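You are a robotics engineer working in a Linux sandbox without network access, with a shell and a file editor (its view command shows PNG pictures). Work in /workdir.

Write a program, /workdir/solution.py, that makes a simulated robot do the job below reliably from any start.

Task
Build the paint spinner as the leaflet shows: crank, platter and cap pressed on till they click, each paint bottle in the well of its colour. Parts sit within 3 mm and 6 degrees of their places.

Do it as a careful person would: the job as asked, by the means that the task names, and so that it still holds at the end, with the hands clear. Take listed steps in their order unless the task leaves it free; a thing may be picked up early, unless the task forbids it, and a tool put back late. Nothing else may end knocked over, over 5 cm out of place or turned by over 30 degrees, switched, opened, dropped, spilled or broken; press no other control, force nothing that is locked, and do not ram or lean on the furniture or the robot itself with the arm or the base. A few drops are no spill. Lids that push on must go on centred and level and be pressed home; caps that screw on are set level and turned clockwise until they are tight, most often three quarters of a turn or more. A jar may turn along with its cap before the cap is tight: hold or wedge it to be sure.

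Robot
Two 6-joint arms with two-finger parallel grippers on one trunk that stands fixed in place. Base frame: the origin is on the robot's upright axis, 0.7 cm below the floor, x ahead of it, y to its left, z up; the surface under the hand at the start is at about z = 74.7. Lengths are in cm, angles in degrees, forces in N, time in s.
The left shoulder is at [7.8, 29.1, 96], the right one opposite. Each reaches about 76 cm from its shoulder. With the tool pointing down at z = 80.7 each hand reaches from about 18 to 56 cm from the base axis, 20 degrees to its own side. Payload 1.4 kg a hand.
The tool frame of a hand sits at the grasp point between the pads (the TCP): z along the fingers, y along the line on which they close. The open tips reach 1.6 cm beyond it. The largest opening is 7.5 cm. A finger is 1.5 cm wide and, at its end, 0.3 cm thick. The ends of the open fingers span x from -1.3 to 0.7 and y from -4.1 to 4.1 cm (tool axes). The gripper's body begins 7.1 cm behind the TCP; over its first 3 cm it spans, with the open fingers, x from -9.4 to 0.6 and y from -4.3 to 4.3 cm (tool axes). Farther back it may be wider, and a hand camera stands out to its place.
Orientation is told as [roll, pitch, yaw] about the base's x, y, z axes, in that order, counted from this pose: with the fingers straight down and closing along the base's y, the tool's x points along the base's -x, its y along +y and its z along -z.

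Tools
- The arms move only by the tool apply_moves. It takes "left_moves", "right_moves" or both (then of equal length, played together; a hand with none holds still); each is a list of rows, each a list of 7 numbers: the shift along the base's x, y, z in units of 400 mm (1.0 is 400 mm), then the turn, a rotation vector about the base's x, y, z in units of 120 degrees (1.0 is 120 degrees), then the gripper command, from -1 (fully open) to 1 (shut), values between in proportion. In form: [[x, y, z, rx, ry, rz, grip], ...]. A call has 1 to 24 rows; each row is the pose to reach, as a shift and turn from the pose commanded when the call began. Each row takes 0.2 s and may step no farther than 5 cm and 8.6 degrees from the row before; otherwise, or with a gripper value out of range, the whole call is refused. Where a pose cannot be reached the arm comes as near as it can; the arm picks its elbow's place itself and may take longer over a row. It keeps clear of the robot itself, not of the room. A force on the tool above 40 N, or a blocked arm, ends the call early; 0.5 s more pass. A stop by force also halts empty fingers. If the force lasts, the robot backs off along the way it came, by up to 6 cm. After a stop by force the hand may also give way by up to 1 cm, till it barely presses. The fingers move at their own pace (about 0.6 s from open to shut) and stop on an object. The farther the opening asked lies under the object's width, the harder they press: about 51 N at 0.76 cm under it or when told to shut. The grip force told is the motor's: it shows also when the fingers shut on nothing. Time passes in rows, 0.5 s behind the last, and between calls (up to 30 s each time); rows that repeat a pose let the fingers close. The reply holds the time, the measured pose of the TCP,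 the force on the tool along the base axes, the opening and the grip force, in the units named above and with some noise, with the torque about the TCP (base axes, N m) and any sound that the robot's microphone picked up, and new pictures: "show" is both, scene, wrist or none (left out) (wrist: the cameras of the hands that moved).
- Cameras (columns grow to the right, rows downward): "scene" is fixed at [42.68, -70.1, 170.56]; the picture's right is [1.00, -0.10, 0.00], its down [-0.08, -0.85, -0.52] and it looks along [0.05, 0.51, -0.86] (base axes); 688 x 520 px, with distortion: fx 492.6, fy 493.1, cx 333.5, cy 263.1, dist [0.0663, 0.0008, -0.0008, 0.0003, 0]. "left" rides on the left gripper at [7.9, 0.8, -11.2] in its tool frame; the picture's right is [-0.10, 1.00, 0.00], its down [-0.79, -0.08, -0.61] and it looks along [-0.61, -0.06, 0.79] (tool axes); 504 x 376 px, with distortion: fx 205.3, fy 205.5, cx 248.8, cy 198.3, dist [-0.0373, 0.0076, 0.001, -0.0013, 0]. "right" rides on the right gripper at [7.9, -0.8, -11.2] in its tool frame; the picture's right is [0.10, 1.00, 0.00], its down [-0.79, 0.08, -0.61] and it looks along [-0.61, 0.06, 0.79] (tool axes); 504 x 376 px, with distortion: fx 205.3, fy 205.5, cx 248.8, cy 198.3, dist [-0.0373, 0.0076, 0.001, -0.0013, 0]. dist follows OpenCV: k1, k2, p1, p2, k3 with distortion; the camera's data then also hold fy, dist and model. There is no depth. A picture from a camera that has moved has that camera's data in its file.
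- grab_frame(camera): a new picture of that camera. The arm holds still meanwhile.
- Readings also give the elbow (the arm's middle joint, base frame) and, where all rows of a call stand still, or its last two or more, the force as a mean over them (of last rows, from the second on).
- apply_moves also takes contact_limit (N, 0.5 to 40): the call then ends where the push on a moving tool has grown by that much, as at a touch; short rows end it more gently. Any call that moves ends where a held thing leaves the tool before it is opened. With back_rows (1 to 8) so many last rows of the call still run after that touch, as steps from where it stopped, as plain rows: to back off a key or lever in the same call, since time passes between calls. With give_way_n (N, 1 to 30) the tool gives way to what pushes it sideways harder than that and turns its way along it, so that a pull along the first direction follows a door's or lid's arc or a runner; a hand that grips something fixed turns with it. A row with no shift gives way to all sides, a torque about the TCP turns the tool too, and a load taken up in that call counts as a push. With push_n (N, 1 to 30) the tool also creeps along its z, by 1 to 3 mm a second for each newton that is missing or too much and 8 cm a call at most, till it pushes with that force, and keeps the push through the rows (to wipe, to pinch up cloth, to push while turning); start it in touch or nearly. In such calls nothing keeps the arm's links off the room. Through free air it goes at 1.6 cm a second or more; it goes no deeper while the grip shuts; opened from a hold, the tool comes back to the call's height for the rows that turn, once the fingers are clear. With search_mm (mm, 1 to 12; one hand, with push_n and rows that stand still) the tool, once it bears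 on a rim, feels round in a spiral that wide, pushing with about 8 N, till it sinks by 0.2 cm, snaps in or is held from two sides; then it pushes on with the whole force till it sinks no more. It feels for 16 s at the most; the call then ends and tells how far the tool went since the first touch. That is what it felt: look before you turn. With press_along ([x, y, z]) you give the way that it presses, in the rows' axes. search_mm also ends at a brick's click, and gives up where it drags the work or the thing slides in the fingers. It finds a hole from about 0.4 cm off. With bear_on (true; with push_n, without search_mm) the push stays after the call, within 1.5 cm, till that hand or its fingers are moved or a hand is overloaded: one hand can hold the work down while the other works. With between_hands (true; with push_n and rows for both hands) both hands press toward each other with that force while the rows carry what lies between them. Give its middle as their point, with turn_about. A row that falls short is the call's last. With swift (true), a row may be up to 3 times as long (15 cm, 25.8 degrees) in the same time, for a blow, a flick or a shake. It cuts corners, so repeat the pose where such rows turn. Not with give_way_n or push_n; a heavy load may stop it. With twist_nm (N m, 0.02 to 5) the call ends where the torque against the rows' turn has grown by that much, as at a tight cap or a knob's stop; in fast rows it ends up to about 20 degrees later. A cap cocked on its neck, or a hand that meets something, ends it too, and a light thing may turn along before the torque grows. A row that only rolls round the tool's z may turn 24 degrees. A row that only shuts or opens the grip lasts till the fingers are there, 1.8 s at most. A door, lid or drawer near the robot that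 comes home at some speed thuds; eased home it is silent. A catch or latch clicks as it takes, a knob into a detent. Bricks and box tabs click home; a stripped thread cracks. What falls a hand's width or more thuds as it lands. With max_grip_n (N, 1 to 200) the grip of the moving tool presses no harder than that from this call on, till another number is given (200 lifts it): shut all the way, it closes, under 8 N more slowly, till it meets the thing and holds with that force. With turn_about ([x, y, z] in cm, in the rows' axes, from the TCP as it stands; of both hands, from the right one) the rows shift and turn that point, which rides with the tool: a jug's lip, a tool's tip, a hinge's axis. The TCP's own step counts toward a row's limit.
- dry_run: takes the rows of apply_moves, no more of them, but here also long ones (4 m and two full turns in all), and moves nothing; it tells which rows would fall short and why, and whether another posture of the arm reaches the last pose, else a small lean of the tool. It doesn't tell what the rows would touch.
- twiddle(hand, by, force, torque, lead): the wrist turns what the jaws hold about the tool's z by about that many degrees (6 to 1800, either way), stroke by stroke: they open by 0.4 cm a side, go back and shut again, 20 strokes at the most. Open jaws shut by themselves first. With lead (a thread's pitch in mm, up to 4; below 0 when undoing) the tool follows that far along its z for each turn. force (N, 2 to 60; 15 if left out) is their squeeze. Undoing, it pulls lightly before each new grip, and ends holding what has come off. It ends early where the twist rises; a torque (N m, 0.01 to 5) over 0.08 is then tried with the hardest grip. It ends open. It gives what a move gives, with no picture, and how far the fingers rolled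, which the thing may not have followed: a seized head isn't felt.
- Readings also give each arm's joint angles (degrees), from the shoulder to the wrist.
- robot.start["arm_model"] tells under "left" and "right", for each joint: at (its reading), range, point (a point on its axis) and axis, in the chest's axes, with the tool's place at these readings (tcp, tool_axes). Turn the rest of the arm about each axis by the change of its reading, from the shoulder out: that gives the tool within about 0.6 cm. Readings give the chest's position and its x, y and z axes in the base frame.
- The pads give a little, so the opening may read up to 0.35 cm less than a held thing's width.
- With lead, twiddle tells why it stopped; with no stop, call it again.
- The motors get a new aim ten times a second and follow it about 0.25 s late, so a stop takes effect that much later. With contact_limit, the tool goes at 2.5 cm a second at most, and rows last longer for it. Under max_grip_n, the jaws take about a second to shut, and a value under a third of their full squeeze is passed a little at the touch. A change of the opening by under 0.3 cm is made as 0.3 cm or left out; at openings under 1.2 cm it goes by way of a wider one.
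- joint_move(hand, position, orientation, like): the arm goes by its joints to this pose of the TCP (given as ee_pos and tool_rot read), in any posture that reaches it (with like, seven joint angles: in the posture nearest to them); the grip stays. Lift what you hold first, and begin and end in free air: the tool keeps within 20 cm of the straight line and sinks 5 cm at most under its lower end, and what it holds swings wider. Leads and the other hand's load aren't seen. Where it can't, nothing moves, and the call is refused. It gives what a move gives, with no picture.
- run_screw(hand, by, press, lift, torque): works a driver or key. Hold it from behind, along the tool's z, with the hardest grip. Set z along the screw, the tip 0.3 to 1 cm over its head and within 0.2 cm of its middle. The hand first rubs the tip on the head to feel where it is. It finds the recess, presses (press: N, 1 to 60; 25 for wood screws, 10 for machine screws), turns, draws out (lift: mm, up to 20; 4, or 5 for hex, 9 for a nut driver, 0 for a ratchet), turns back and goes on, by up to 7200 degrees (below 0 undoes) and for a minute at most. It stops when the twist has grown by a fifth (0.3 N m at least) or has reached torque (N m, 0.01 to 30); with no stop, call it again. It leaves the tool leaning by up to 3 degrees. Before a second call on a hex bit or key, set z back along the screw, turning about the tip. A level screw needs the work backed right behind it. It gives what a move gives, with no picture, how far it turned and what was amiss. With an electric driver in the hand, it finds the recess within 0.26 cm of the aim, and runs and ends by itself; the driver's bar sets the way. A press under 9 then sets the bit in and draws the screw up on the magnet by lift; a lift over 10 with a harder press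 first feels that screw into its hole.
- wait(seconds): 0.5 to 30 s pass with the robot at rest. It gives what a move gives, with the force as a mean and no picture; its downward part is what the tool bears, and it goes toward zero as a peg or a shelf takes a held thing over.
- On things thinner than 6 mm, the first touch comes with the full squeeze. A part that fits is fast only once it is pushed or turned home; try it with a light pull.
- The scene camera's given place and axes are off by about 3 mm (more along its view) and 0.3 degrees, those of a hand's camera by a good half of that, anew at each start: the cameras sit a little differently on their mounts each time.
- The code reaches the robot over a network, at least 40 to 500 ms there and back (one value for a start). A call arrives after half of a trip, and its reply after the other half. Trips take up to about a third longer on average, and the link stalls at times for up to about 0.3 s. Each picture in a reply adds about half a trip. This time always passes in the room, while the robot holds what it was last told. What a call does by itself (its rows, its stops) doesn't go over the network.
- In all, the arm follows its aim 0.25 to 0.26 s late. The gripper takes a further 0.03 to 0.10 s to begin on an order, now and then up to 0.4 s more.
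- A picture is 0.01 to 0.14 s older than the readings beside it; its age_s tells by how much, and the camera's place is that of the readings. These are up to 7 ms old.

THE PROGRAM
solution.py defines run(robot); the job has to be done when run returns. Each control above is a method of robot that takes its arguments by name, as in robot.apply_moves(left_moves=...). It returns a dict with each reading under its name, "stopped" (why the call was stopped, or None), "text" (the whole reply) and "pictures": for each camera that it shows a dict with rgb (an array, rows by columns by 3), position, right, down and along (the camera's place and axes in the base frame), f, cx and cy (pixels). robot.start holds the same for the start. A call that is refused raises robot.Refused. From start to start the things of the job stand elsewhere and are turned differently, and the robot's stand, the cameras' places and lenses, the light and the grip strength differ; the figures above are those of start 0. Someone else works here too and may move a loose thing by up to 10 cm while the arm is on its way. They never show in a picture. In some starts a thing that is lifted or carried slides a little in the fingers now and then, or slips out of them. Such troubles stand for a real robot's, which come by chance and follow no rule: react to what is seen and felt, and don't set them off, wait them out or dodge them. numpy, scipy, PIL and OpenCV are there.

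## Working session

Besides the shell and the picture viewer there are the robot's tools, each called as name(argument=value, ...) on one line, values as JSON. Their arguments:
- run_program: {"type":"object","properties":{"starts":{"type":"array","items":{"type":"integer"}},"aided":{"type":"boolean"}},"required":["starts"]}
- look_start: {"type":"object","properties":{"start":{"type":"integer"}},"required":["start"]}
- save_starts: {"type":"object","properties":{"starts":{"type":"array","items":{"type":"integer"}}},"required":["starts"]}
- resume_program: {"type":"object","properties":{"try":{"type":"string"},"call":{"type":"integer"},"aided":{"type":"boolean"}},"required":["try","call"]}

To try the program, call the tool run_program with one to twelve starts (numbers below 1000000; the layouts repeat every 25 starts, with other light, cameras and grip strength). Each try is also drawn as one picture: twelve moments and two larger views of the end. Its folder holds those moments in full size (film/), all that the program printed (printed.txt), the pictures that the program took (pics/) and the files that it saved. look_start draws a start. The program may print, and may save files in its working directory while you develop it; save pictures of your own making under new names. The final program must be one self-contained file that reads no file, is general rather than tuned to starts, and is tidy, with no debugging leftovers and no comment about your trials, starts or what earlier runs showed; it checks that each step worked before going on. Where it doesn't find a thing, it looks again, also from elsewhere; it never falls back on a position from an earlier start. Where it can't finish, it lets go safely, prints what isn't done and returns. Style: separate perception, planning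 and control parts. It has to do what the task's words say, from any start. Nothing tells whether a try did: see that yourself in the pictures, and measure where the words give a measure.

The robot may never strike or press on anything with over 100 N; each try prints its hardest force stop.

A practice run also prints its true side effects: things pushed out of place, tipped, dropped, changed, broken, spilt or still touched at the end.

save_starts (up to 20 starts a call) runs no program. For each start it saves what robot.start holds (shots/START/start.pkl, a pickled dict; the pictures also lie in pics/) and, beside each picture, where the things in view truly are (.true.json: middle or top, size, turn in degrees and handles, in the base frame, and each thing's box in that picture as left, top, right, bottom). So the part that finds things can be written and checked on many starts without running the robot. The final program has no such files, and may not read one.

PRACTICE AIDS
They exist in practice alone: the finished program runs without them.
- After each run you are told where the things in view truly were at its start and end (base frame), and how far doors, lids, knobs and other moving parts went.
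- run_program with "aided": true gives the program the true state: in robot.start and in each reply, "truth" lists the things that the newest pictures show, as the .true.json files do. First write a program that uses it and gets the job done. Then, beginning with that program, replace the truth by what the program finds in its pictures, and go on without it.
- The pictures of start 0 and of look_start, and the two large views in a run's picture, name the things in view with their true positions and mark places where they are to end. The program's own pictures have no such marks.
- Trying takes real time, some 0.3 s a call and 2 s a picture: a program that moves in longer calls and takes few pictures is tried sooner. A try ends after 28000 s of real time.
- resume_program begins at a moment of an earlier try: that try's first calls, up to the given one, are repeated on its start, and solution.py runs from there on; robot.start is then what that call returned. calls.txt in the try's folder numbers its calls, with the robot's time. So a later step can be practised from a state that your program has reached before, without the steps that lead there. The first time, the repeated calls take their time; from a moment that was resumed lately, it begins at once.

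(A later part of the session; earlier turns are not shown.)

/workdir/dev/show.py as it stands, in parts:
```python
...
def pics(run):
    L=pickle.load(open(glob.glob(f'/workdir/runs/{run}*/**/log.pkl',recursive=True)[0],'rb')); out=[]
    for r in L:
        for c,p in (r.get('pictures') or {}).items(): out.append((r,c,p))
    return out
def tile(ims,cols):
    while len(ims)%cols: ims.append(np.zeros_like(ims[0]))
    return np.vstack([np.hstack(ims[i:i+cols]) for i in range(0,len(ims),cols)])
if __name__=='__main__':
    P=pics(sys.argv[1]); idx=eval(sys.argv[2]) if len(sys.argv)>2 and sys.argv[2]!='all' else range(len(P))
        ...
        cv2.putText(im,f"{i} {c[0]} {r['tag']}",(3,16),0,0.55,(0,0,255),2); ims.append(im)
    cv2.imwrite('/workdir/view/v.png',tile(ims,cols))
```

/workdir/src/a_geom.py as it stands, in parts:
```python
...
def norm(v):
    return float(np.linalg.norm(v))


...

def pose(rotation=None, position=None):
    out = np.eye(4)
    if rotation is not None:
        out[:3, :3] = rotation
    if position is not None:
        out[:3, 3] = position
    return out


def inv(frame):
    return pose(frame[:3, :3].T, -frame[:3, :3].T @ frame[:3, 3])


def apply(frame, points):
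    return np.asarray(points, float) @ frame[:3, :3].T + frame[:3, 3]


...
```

run_program(starts=[8,19,14], aided=true)

```text
start 8: the program ran to its end; ended at 480 s after 244 calls; force stops 0; side effects: none; picture: runs/005_start8/film.png
truly, at the start (base frame, cm): spinner base middle [51.9, 13.3, 77.3], turned -86.0 degrees; red gear middle [39.2, -4.8, 78.4], turned 170.0 degrees; yellow gear middle [55.5, -16.5, 76.4], turned -92.0 degrees; blue gear middle [69.3, -21.5, 77.2], turned -105.0 degrees; gear bridge middle [45.9, -17.7, 77.2], turned -92.0 degrees; splash guard middle [58.2, 55.9, 77.4], turned -19.0 degrees; round card middle [45.0, 38.7, 77.3], turned -87.0 degrees; red paint bottle middle [37.6, 12.4, 78.5], turned -97.0 degrees; yellow paint bottle middle [35.2, -18.4, 79.3], turned 118.0 degrees; blue paint bottle middle [31.9, 5.2, 78.5], turned 101.0 degrees; orange crank middle [34.6, -37.7, 75.3], turned -173.0 degrees; black platter middle [58.0, 39.4, 76.9], turned -87.0 degrees; purple cap middle [39.7, 63.6, 75.6], turned 132.0 degrees; bowl board middle [50.6, 45.8, 76.3], turned -87.0 degrees; gear board middle [46.4, -17.7, 75.4], turned -92.0 degrees
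truly, at the end (base frame, cm): spinner base middle [51.9, 13.3, 77.3], turned -86.0 degrees; red gear middle [39.2, -4.8, 78.4], turned 170.0 degrees; yellow gear middle [55.5, -16.5, 76.4], turned -92.0 degrees; blue gear middle [75.4, -20.5, 77.2], turned -105.0 degrees; gear bridge middle [45.9, -17.7, 77.2], turned -92.0 degrees; splash guard middle [58.2, 55.9, 77.4], turned -19.0 degrees; round card middle [45.0, 38.7, 77.3], turned -87.0 degrees; red paint bottle middle [37.6, 12.4, 78.5], turned -97.0 degrees; yellow paint bottle middle [35.2, -18.4, 79.3], turned 118.0 degrees; blue paint bottle middle [31.9, 5.2, 78.5], turned 101.0 degrees; orange crank middle [34.6, -37.7, 75.3], turned -173.0 degrees; purple cap middle [39.7, 63.6, 75.6], turned 132.0 degrees; gear board middle [46.4, -17.7, 75.4], turned -92.0 degrees
, 0.9, -2.3] gap 7.5 0.0
to right t 425.2 err [0.06 0.14 0.03] [ 0.1 -0.3  0.5] F [-3.4, 0.9, -0.4] gap 7.5 0.1
orange crank right t 427.4 err [0.05 0.08 0.05] [ 0.3 -0.1  0.4] F [-1.3, 0.0, 1.5] gap 7.5 0.1
up right t 429.8 err [-0.03  0.16 -0.25] [ 0.3 -0.1  0.3] F [0.1, -0.2, -2.1] gap 7.5 0.0
to right t 432.6 err [-0.01 -0.05 -0.01] [-0.2  0.3 -0.3] F [-0.8, 0.1, 0.2] gap 7.5 0.0
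orange crank right t 434.8 err [ 0.02 -0.12  0.06] [-0.3 -0.  -0.3] F [0.6, -0.3, 1.2] gap 7.5 0.0
up right t 436.8 err [ 0.01 -0.09 -0.07] [-0.3  0.1 -0.2] F [-0.9, 0.2, -2.4] gap 7.5 0.1
to right t 438.6 err [-0.02 -0.08 -0.2 ] [0.1 0.3 0.2] F [2.3, 1.3, 0.5] gap 7.5 0.1
yellow paint bottle right t 440.5 err [-0.03 -0.    0.12] [0.2 0.2 0.1] F [-0.9, 0.1, 1.7] gap 7.5 0.1
up right t 442.0 err [-0.14 -0.06 -0.18] [0.2 0.1 0.1] F [-0.2, -0.6, -2.7] gap 7.5 0.0
to right t 446.1 err [-0.05 -0.11  0.  ] [-0.3 -0.  -0.3] F [-3.8, 0.5, -0.6] gap 7.5 0.1
yellow paint bottle right t 448.0 err [-0.01 -0.13  0.03] [-0.3  0.1 -0.2] F [-0.9, 0.1, -0.1] gap 7.5 0.0
up right t 449.6 err [-0.03 -0.08 -0.09] [-0.3 -0.  -0.1] F [0.0, 0.3, -1.4] gap 7.5 0.2
to right t 452.9 err [-0.05  0.1  -0.02] [ 0.5 -0.2  0.3] F [-4.2, -2.6, -0.6] gap 7.5 0.0
yellow paint bottle right t 455.0 err [-0.03  0.1   0.11] [ 0.4 -0.1  0.1] F [0.0, 0.0, 1.5] gap 7.5 0.0
up right t 456.8 err [-0.08  0.1  -0.08] [0.3 0.1 0.2] F [0.5, 0.0, -2.5] gap 7.5 0.0
to right t 458.6 err [-0.03  0.01  0.03] [ 0.4  0.2 -0.5] F [-2.8, -2.2, -1.0] gap 7.5 0.1
yellow paint bottle right t 460.6 err [-0.01  0.08  0.17] [ 0.3  0.3 -0.5] F [-0.2, 0.5, 0.7] gap 7.5 0.1
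 right t 462.5 err [-0.12 -0.02 -0.18] [ 0.2  0.5 -0.2] F [0.2, 0.2, -1.5] gap 7.5 0.1
park right t 467.0 err [-0.23 -0.03  0.11] [0.1 0.4 0.3] F [0.9, -3.2, 2.1] gap 7.5 0.0
l left t 471.3 err [ 0.02 -0.09  0.02] [-0.1  0.  -0.1] F [0.8, -2.0, 1.3] gap 7.5 0.0
unreachable hand [  15.27402947   30.38875034  147.64089432 -110.46997718   62.94095229
  -20.19286307] -22.469977180848645
unreachable hand [  47.25043856   17.98052297  169.62536155 -107.61717722    2.70775806
   -0.47781211] -19.6171772188371
unreachable hand [ 11.68024675  71.27817583  36.53630842 162.18551575  81.68024675
 180.        ] -74.18551574652071
 left t 473.3 err [ 0.01 -0.06 -0.02] [ 0.   0.1 -0.1] F [0.4, -0.7, 1.4] gap 0.0 37.2
l left t 476.5 err [ 0.    0.05 -0.18] [0.3 0.4 0.2] F [-1.9, -0.3, -0.6] gap 0.0 36.5
 left t 478.9 err [-0.05 -0.02 -0.19] [0.1 0.2 0.3] F [2.7, -1.8, -0.6] gap 7.5 0.0

start 19: the program ran to its end; ended at 425 s after 246 calls; force stops 0; side effects: none; picture: runs/005_start19/film.png
truly, at the start (base frame, cm): spinner base middle [46.9, 0.6, 76.6], turned -94.0 degrees; red gear middle [43.9, -48.4, 76.9], turned 83.0 degrees; yellow gear middle [51.4, -29.9, 75.7], turned -95.0 degrees; blue gear middle [50.2, -38.9, 77.3], turned -95.0 degrees; gear bridge middle [41.9, -30.6, 76.5], turned -95.0 degrees; splash guard middle [53.6, 47.1, 76.7], turned 63.0 degrees; round card middle [43.6, 26.2, 76.7], turned -88.0 degrees; red paint bottle middle [28.3, -48.3, 77.8], turned 108.0 degrees; yellow paint bottle middle [46.2, -55.4, 77.8], turned 78.0 degrees; blue paint bottle middle [25.6, -24.1, 77.8], turned -127.0 degrees; orange crank middle [60.4, -25.1, 74.6], turned -90.0 degrees; black platter middle [56.6, 26.6, 76.2], turned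 -88.0 degrees; purple cap middle [62.0, 10.6, 74.9], turned 159.0 degrees; bowl board middle [49.4, 33.2, 75.6], turned -88.0 degrees; gear board middle [42.4, -30.7, 74.7], turned -95.0 degrees
truly, at the end (base frame, cm): spinner base middle [46.9, 0.6, 76.6], turned -94.0 degrees; red gear middle [43.9, -48.4, 76.9], turned 83.0 degrees; yellow gear middle [51.4, -29.9, 75.7], turned -95.0 degrees; blue gear middle [50.2, -38.9, 77.3], turned -95.0 degrees; gear bridge middle [41.9, -30.6, 76.5], turned -95.0 degrees; splash guard middle [53.6, 47.1, 76.7], turned 63.0 degrees; round card middle [43.6, 26.2, 76.7], turned -88.0 degrees; red paint bottle middle [28.3, -48.3, 77.8], turned 108.0 degrees; yellow paint bottle middle [46.2, -55.4, 77.8], turned 78.0 degrees; blue paint bottle middle [25.6, -24.1, 77.8], turned -127.0 degrees; orange crank middle [66.3, -21.9, 74.6], turned -87.0 degrees; black platter middle [56.6, 26.6, 76.2], turned -88.0 degrees; purple cap middle [62.0, 10.6, 74.9], turned 159.0 degrees; bowl board middle [49.4, 33.2, 75.6], turned -88.0 degrees; gear board middle [42.4, -30.7, 74.7], turned -95.0 degrees; spinner leaflet middle [81.4, -3.8, 86.9], turned -77.0 degrees
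 0.8, -0.6] gap 7.5 0.0
to right t 382.0 err [0.17 0.1  0.03] [ 0.3 -0.4  0.4] F [2.0, 0.6, 0.6] gap 7.5 0.0
orange crank right t 383.8 err [0.04 0.06 0.24] [ 0.3 -0.1  0.2] F [1.4, 0.6, 1.0] gap 7.5 0.1
up right t 385.3 err [ 0.04  0.03 -0.21] [ 0.2 -0.2  0.2] F [-5.4, -1.2, -1.1] gap 7.5 0.1
to right t 386.9 err [-0.17  0.01  0.07] [0.3 0.3 0.2] F [-4.0, -1.3, -0.7] gap 7.5 0.0
orange crank right t 388.8 err [-0.08  0.04 -0.02] [0.4 0.3 0.3] F [-3.2, -0.1, 0.7] gap 7.5 0.0
up right t 390.3 err [0.11 0.08 0.16] [ 0.4 -0.1  0.3] F [-4.9, -0.8, 0.6] gap 7.5 0.0
to right t 392.7 err [-0.16  0.06 -0.04] [ 0.   0.1 -0.2] F [5.0, -2.1, -0.5] gap 7.5 0.0
yellow paint bottle right t 394.2 err [-0.2  -0.17  0.03] [-0.1  0.2 -0.2] F [-0.2, -0.3, 0.0] gap 7.5 0.0
up right t 395.4 err [-0.03 -0.13 -0.2 ] [-0.2  0.  -0.1] F [0.5, -0.2, -2.1] gap 7.5 0.0
to right t 397.2 err [ 0.05 -0.07 -0.05] [-0.2  0.1 -0.6] F [0.1, 0.7, -2.0] gap 7.5 0.1
yellow paint bottle right t 398.6 err [0.06 0.15 0.19] [-0.1  0.2 -0.3] F [-0.2, -0.8, 0.8] gap 7.5 0.1
up right t 399.6 err [-0.04 -0.   -0.13] [ 0.   0.3 -0.6] F [0.4, 0.7, -1.7] gap 7.5 0.1
to right t 404.4 err [0.05 0.12 0.12] [ 0.1 -0.4  0.1] F [2.6, -2.2, 0.4] gap 7.5 0.1
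yellow paint bottle right t 406.1 err [ 0.1  -0.06  0.16] [ 0.  -0.3 -0.4] F [0.0, 0.3, 0.4] gap 7.5 0.0
up right t 407.5 err [-0.07 -0.09  0.07] [ 0.1 -0.4  0. ] F [-4.2, 3.0, -1.2] gap 7.5 0.0
to right t 408.7 err [-0.16 -0.03 -0.15] [-0.   0.3  0.3] F [-3.5, 2.6, -1.5] gap 7.5 0.1
yellow paint bottle right t 410.7 err [-0.25  0.03  0.12] [-0.3  0.4 -0.1] F [0.4, -0.2, 1.2] gap 7.5 0.0
 right t 412.3 err [-0.05 -0.07  0.06] [-0.2  0.2  0.4] F [-5.4, 4.6, -2.2] gap 7.5 0.0
park right t 414.8 err [-0.03 -0.04 -0.09] [-0.1  0.4 -0.5] F [0.9, 1.4, -0.3] gap 7.5 0.1
l left t 418.8 err [-0.22 -0.01  0.02] [-0.3  0.1 -0. ] F [-3.0, 2.7, -0.3] gap 7.5 0.1
unreachable hand [  15.27402947   30.38875034  147.64089432 -110.46997718   62.94095229
  -20.19286307] -22.469977180848645
unreachable hand [  47.25043856   17.98052297  169.62536155 -107.61717722    2.70775806
   -0.47781211] -19.6171772188371
unreachable hand [ 11.68024675  71.27817583  36.53630842 162.18551575  81.68024675
 180.        ] -74.18551574652071
 left t 420.8 err [-0.09 -0.08 -0.05] [-0.2  0.2  0. ] F [1.5, -1.2, 1.2] gap 0.0 46.4
l left t 423.4 err [-0.03  0.18 -0.2 ] [0.4 0.4 0.5] F [0.8, -0.7, -0.5] gap 0.0 46.5
 left t 425.3 err [-0.03  0.13 -0.09] [0.2 0.1 0.1] F [-0.8, 0.7, -0.6] gap 7.5 0.0

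start 14: the program ran to its end; ended at 410 s after 244 calls; force stops 0; side effects: none; picture: runs/005_start14/film.png
truly, at the start (base frame, cm): spinner base middle [50.5, 3.1, 77.9], turned -84.0 degrees; red gear middle [33.6, -37.4, 78.2], turned -34.0 degrees; yellow gear middle [67.5, -15.0, 76.2], turned -55.0 degrees; blue gear middle [64.7, -36.5, 78.6], turned -157.0 degrees; gear bridge middle [49.9, -28.2, 77.8], turned -84.0 degrees; splash guard middle [40.7, 45.5, 78.0], turned -101.0 degrees; round card middle [38.7, 27.9, 78.0], turned -80.0 degrees; red paint bottle middle [38.3, -46.7, 76.3], turned 5.0 degrees; yellow paint bottle middle [62.1, -24.1, 79.9], turned 143.0 degrees; blue paint bottle middle [36.3, -9.4, 79.1], turned -134.0 degrees; orange crank middle [33.4, -31.1, 75.9], turned -133.0 degrees; black platter middle [51.5, 30.2, 77.5], turned -80.0 degrees; purple cap middle [35.2, 4.1, 76.2], turned -12.0 degrees; bowl board middle [43.4, 35.6, 76.9], turned -80.0 degrees; gear board middle [50.4, -28.2, 76.0], turned -84.0 degrees
truly, at the end (base frame, cm): spinner base middle [58.6, 3.2, 77.9], turned -76.0 degrees; red gear middle [33.6, -37.4, 78.2], turned -34.0 degrees; yellow gear middle [67.5, -15.0, 76.2], turned -55.0 degrees; blue gear middle [64.7, -36.5, 78.6], turned -157.0 degrees; gear bridge middle [49.9, -28.2, 77.8], turned -84.0 degrees; splash guard middle [40.7, 45.5, 78.0], turned -101.0 degrees; round card middle [38.7, 27.9, 78.0], turned -80.0 degrees; red paint bottle middle [38.3, -46.7, 76.3], turned 5.0 degrees; yellow paint bottle middle [62.1, -24.1, 79.9], turned 143.0 degrees; blue paint bottle middle [36.3, -9.4, 79.1], turned -134.0 degrees; orange crank middle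 [33.4, -31.1, 75.9], turned -133.0 degrees; black platter middle [51.5, 30.2, 77.5], turned -80.0 degrees; purple cap middle [35.2, 4.1, 76.2], turned -12.0 degrees; bowl board middle [43.4, 35.6, 76.9], turned -80.0 degrees; gear board middle [50.4, -28.2, 76.0], turned -84.0 degrees; spinner leaflet middle [83.4, 9.7, 88.1], turned -90.0 degrees
, -0.3, -2.5] gap 7.5 0.2
to right t 368.7 err [-0.09  0.14 -0.03] [0.2 0.1 0.1] F [1.8, -0.8, -0.9] gap 7.5 0.1
orange crank right t 370.4 err [-0.08  0.14  0.18] [ 0.3  0.3 -0.1] F [-1.3, 0.3, 1.1] gap 7.5 0.2
up right t 373.5 err [-0.04  0.21  0.01] [0.2 0.3 0.1] F [0.3, -0.1, -1.4] gap 7.5 0.1
to right t 375.0 err [-0.12  0.09  0.  ] [0.1 0.3 0.3] F [-3.2, -0.6, -0.5] gap 7.5 0.1
orange crank right t 376.8 err [-0.1   0.05  0.09] [0.2 0.2 0.2] F [1.1, -0.1, 0.7] gap 7.5 0.1
up right t 378.2 err [-0.08  0.05 -0.11] [0.2 0.4 0.2] F [-1.4, -0.8, -1.8] gap 7.5 0.1
to right t 380.6 err [ 0.05 -0.23  0.24] [-0.2 -0.  -0.6] F [-4.6, -0.4, -0.8] gap 7.5 0.0
yellow paint bottle right t 382.1 err [-0.05 -0.06  0.12] [-0.3  0.6 -0.4] F [4.3, -0.1, 0.9] gap 7.5 0.1
up right t 383.3 err [ 0.09 -0.06  0.06] [-0.2  0.1 -0.3] F [-4.7, -0.8, -1.0] gap 7.5 0.0
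to right t 384.7 err [-0.02  0.02 -0.21] [-0.1  0.2  0.2] F [5.8, 0.1, -1.0] gap 7.5 0.1
yellow paint bottle right t 386.2 err [-0.06 -0.12  0.31] [-0.1 -0.   0.1] F [0.2, 0.4, 0.1] gap 7.5 0.1
up right t 387.5 err [ 0.05 -0.02 -0.24] [-0.  -0.1  0.2] F [-0.4, -0.6, -2.4] gap 7.5 0.0
to right t 389.2 err [ 0.11 -0.02 -0.15] [ 0.  -0.2  0.5] F [3.2, -0.2, -0.8] gap 7.5 0.1
yellow paint bottle right t 390.5 err [-0.1  -0.06 -0.18] [-0.   0.4  0.2] F [4.6, 0.7, 0.7] gap 7.5 0.0
up right t 391.6 err [0.16 0.01 0.11] [ 0.1 -0.4  0.4] F [-3.3, 0.2, -0.8] gap 7.5 0.1
to right t 393.0 err [-0.04  0.04 -0.23] [ 0.   0.3 -0.4] F [6.9, 0.6, 0.0] gap 7.5 0.0
yellow paint bottle right t 394.3 err [-0.09 -0.01 -0.14] [-0.   0.4 -0.4] F [5.5, -0.5, -0.1] gap 7.5 0.0
 right t 395.3 err [0.18 0.05 0.21] [ 0.1 -0.3 -0.3] F [-6.4, 0.7, -1.1] gap 7.5 0.0
park right t 399.3 err [0.03 0.04 0.04] [0.2 0.1 0.3] F [0.2, -0.6, 0.8] gap 7.5 0.1
l left t 403.4 err [-0.2   0.27 -0.01] [-0.3  0.1 -0.2] F [-3.3, 1.5, -1.3] gap 7.5 0.1
unreachable hand [  15.27402947   30.38875034  147.64089432 -110.46997718   62.94095229
  -20.19286307] -22.469977180848645
unreachable hand [  47.25043856   17.98052297  169.62536155 -107.61717722    2.70775806
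   -0.47781211] -19.6171772188371
unreachable hand [ 11.68024675  71.27817583  36.53630842 162.18551575  81.68024675
 180.        ] -74.18551574652071
 left t 405.4 err [-0.13  0.29 -0.06] [-0.2  0.  -0.2] F [-2.1, 0.6, -0.9] gap 0.0 42.0
l left t 408.0 err [-0.09 -0.01 -0.09] [0.2 0.4 0.3] F [-1.1, 0.2, -0.3] gap 0.0 42.3
 left t 409.8 err [ 0.03 -0.02  0.03] [0.  0.2 0.1] F [-1.4, 1.2, -1.1] gap 7.5 0.0
```

```bash
cd /workdir; ls runs; grep -E "STOP|unreach" runs/*/printed.txt
```

```text
002_start1
004_start8
005_start14
005_start19
005_start8
runs/005_start14/printed.txt:unreachable hand [  15.27402947   30.38875034  147.64089432 -110.46997718   62.94095229
runs/005_start14/printed.txt:unreachable hand [  47.25043856   17.98052297  169.62536155 -107.61717722    2.70775806
runs/005_start14/printed.txt:unreachable hand [ 11.68024675  71.27817583  36.53630842 162.18551575  81.68024675
runs/005_start19/printed.txt:unreachable hand [  15.27402947   30.38875034  147.64089432 -110.46997718   62.94095229
runs/005_start19/printed.txt:unreachable hand [  47.25043856   17.98052297  169.62536155 -107.61717722    2.70775806
runs/005_start19/printed.txt:unreachable hand [ 11.68024675  71.27817583  36.53630842 162.18551575  81.68024675
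runs/005_start8/printed.txt:unreachable hand [  15.27402947   30.38875034  147.64089432 -110.46997718   62.94095229
runs/005_start8/printed.txt:unreachable hand [  47.25043856   17.98052297  169.62536155 -107.61717722    2.70775806
runs/005_start8/printed.txt:unreachable hand [ 11.68024675  71.27817583  36.53630842 162.18551575  81.68024675
```

```bash
cd /workdir; cat > dev/crop.py <<'E'
import sys; sys.path.insert(0,'/workdir/dev')
from show import *
run=sys.argv[1]; names=sys.argv[2].split(','); ims=[]
for i,(r,c,p) in enumerate(pics(run)):
    if r['tag'] in names:
        t=[t for t in r['truth'] if t['name']==r['tag'] and 'box' in t]
        if not t: continue
        l,tp,rr,b=t[0]['box']; s=max(rr-l,b-tp)*1.15; k=330/s
        M=np.float32([[-k,0,165+k*(l+rr)/2],[0,-k,165+k*(tp+b)/2]])
        im=cv2.warpAffine(p['rgb'][:,:,::-1],M,(330,330),flags=cv2.INTER_CUBIC); im=(255*(im/255.)**.75).astype(np.uint8)
        cv2.putText(im,f"{i}",(3,16),0,0.55,(0,0,255),2); ims.append(im)
cv2.imwrite('/workdir/view/v.png',tile(ims,6))
E
python3 dev/crop.py 005_start8 "round card,black platter,splash guard,purple cap,red gear,gear bridge,orange crank,yellow paint bottle,blue gear"
```

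```text
Traceback (most recent call last):
  File "/workdir/dev/crop.py", line 12, in <module>
    cv2.imwrite('/workdir/view/v.png',tile(ims,6))
                                      ~~~~^^^^^^^
  File "/workdir/dev/show.py", line 9, in tile
    return np.vstack([np.hstack(ims[i:i+cols]) for i in range(0,len(ims),cols)])
           ~~~~~~~~~^^^^^^^^^^^^^^^^^^^^^^^^^^^^^^^^^^^^^^^^^^^^^^^^^^^^^^^^^^^^
ValueError: need at least one array to concatenate
```

View /workdir/view/v.png

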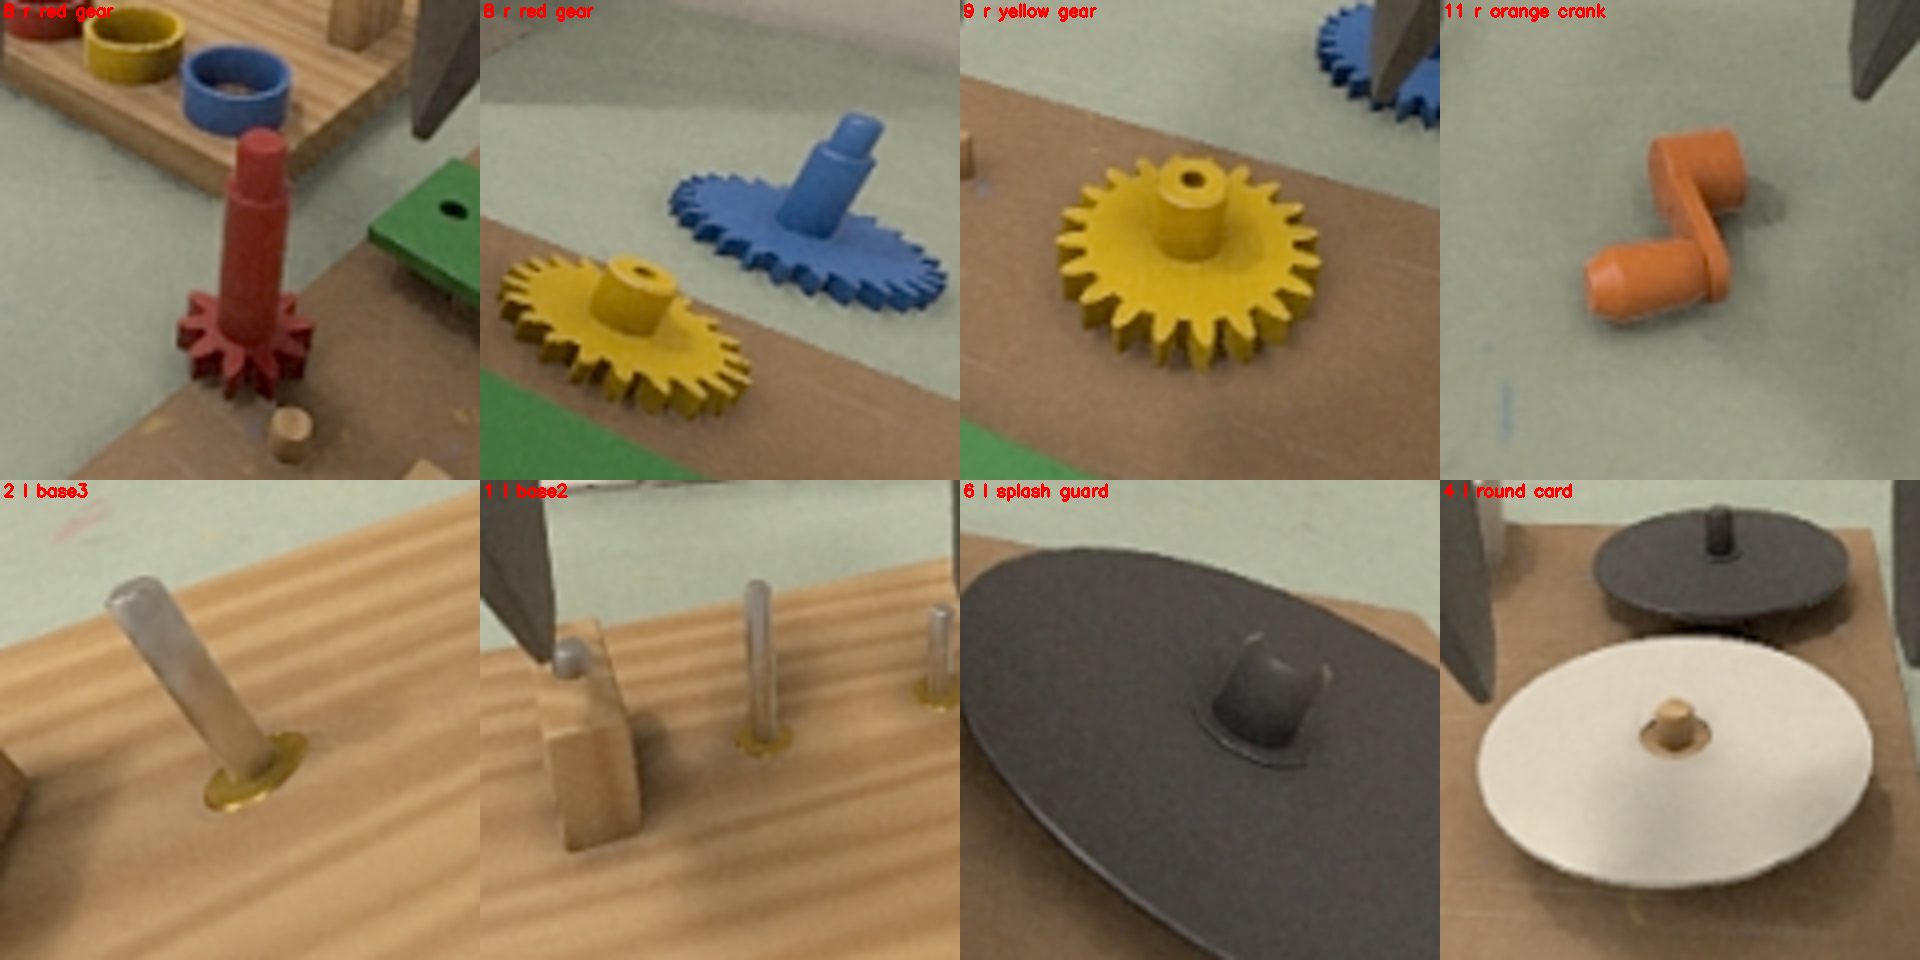

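```bash
cd /workdir; cat > dev/crop.py <<'E'
import sys; sys.path.insert(0,'/workdir/dev')
from show import *
run=sys.argv[1]; names=sys.argv[2].split(','); ims=[]
for i,(r,c,p) in enumerate(pics(run)):
    if r['tag'] in names:
        t=[t for t in r['truth'] if t['name']==r['tag']]
        if not t: continue
        t=t[0]; d=np.array(t['centre'])-p['position']; D=np.linalg.norm(d); z=d/D; x=np.cross(z,[0,0,1.]); x/=np.linalg.norm(x); y=np.cross(z,x)
        f=330*D/(max(t['size'])*1.3+1.5)
        K=np.array([[p['f'],0,p['cx']],[0,p['fy'],p['cy']],[0,0,1]]); K2=np.array([[f,0,165],[0,f,165],[0,0,1]])
        H=K2@np.array([x,y,z])@np.array([p['right'],p['down'],p['along']]).T@np.linalg.inv(K)
        im=cv2.warpPerspective(p['rgb'][:,:,::-1],H,(330,330),flags=cv2.INTER_CUBIC); im=(255*(im/255.)**.75).astype(np.uint8)
        cv2.putText(im,f"{i}",(3,16),0,0.55,(0,0,255),2); ims.append(im)
print(t)
cv2.imwrite('/workdir/view/v.png',tile(ims,6))
E
python3 dev/crop.py 005_start8 "round card,black platter,splash guard,purple cap,red gear,gear bridge,orange crank,yellow paint bottle"; ls runs/005_start8/pics | grep true | head -3; python3 - <<'E'
import sys; sys.path.insert(0,'/workdir/dev')
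from show import *
for run in ('005_start8','005_start19','005_start14'):
    seen={}
    for i,(r,c,p) in enumerate(pics(run)):
        for t in r['truth']:
            if t['name'] in seen and seen[t['name']]['centre']!=t['centre']: print(run,i,r['tag'],r.get('time'),t['name'],seen[t['name']]['centre'],t['centre'],r.get(c+'_ee_pos'))
            seen[t['name']]=t
    print([v for k,v in seen.items() if 'leaf' in k], len(seen))
E
```

```text
{'name': 'yellow paint bottle', 'centre': [35.2, -18.4, 79.3], 'size': [3.0, 3.0, 8.4], 'yaw': 118.0, 'tilt': 0, 'foot_top_z': [75.1, 83.5]}
005_start8 62 yellow gear 359.2 blue gear [69.3, -21.5, 77.2] [75.4, -20.5, 77.2] [59.58, -15.18, 81.61]
[{'name': 'spinner leaflet', 'centre': [83.8, 13.7, 87.5], 'size': [42.0, 19.3, 26.5], 'yaw': -99.0, 'tilt': 0, 'foot_top_z': [74.3, 100.8]}] 16
005_start19 62 yellow gear 320.7 orange crank [60.4, -25.1, 74.6] [66.3, -21.9, 74.6] [54.0, -26.48, 79.8]
[{'name': 'spinner leaflet', 'centre': [81.4, -3.8, 86.9], 'size': [42.0, 19.3, 26.5], 'yaw': -77.0, 'tilt': 0, 'foot_top_z': [73.6, 100.1]}] 16
005_start14 5 spinner base 31.6 spinner base [50.5, 3.1, 77.9] [56.7, 3.1, 77.9] [39.66, 7.44, 85.53]
005_start14 6 spinner base 34.7 spinner base [56.7, 3.1, 77.9] [58.6, 3.2, 77.9] [41.08, 4.07, 89.46]
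[{'name': 'spinner leaflet', 'centre': [83.4, 9.7, 88.1], 'size': [42.0, 19.3, 26.5], 'yaw': -90.0, 'tilt': 0, 'foot_top_z': [74.9, 101.4]}] 16
```

View /workdir/view/v.png

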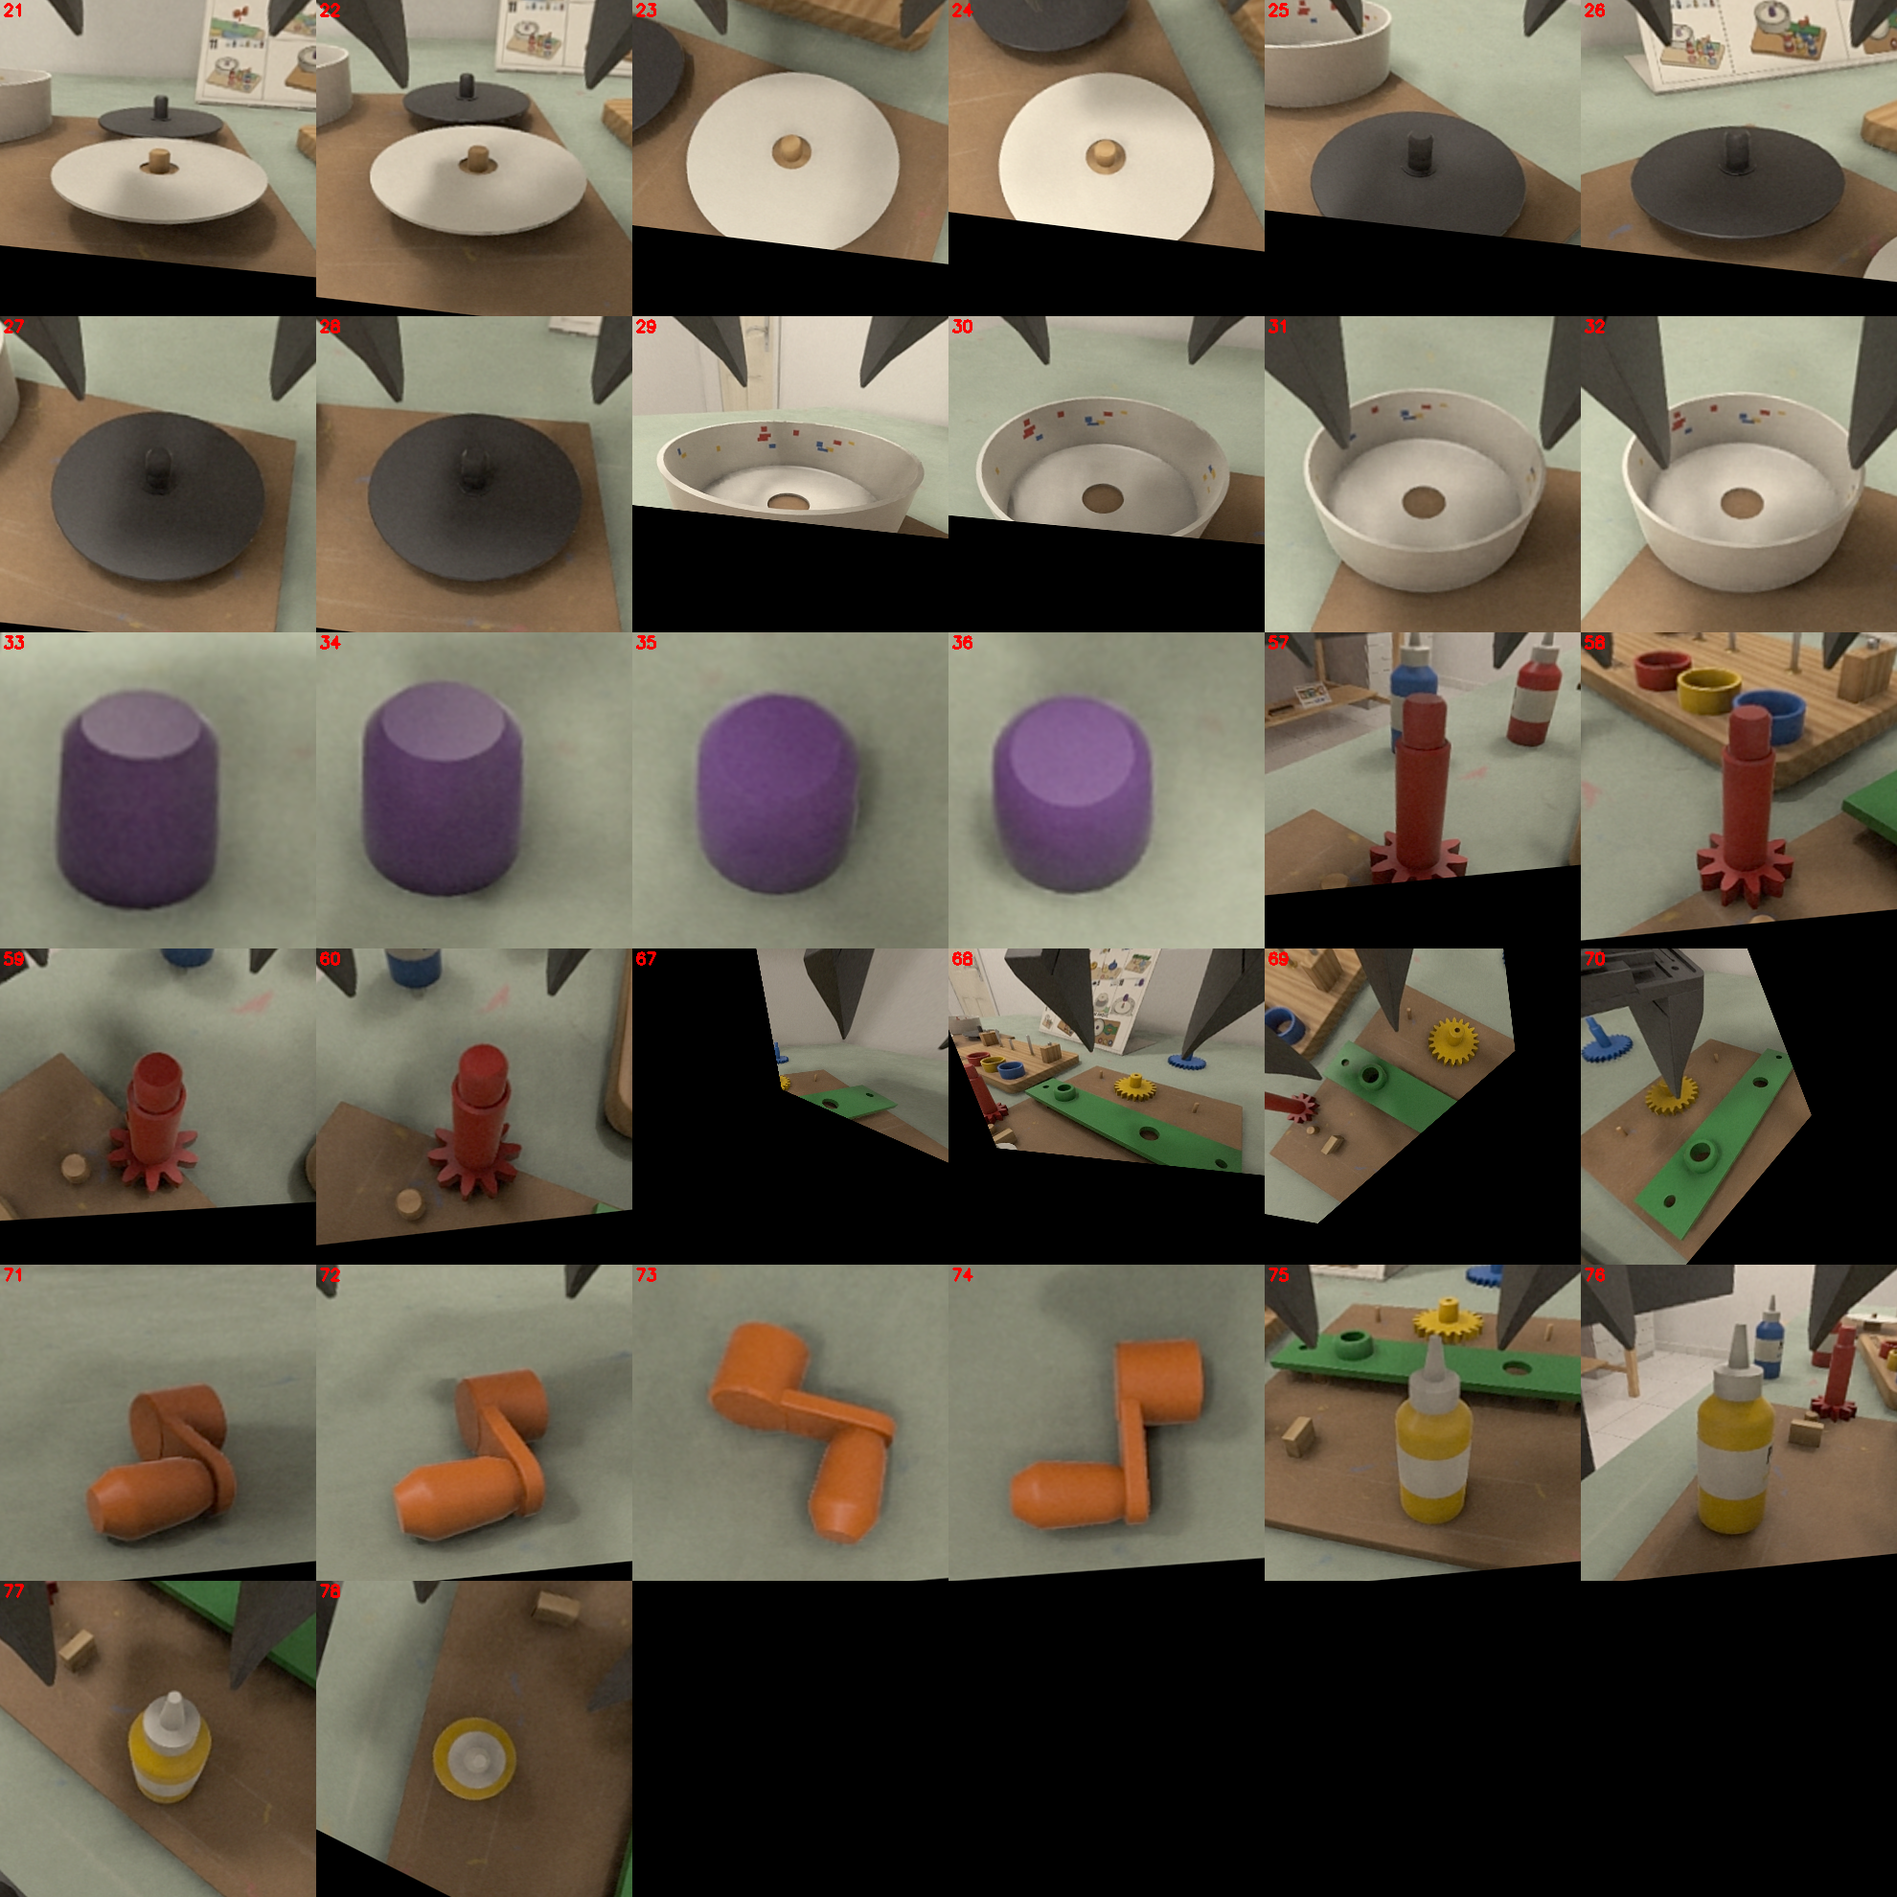

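```bash
cd /workdir; cat > dev/crop2.py <<'E'
import sys; sys.path.insert(0,'/workdir/dev')
from show import *
def aim(p,pt,size,n=300,gam=.7):
    d=np.array(pt)-p['position']; D=np.linalg.norm(d); z=d/D; x=np.cross(z,[0,0,1.]); x/=np.linalg.norm(x); y=np.cross(z,x)
    f=n*D/size
    K=np.array([[p['f'],0,p['cx']],[0,p['fy'],p['cy']],[0,0,1]]); K2=np.array([[f,0,n/2],[0,f,n/2],[0,0,1]])
    H=K2@np.array([x,y,z])@np.array([p['right'],p['down'],p['along']]).T@np.linalg.inv(K)
    im=cv2.warpPerspective(p['rgb'][:,:,::-1],H,(n,n),flags=cv2.INTER_CUBIC); return (255*(im/255.)**gam).astype(np.uint8)
if __name__=='__main__':
  ims=[]
  for run in ('005_start8','005_start19','005_start14'):
    for i,(r,c,p) in enumerate(pics(run)):
        if r['tag'] in ('red gear','blue gear','orange crank') and not (r['tag']=='orange crank' and run!='005_start14'):
            t=[t for t in r['truth'] if t['name']==r['tag']]
            if not t or np.linalg.norm(t[0]['centre']-p['position'])>15: continue
            t=t[0]; im=aim(p,[*t['centre'][:2],t['foot_top_z'][1]-.8],3.6 if 'gear' in r['tag'] else 7)
            g=im[:,:,0 if r['tag']=='blue gear' else 2]; im=cv2.cvtColor(cv2.createCLAHE(3,(2,2)).apply(g),cv2.COLOR_GRAY2BGR)
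            cv2.putText(im,f"{run[9:]} {i} {r['tag']} {t['yaw']}",(3,16),0,0.55,(0,0,255),2); ims.append(im)
  cv2.imwrite('/workdir/view/v.png',tile(ims,6))
E
python3 dev/crop2.py
```

```text
(no output)
```

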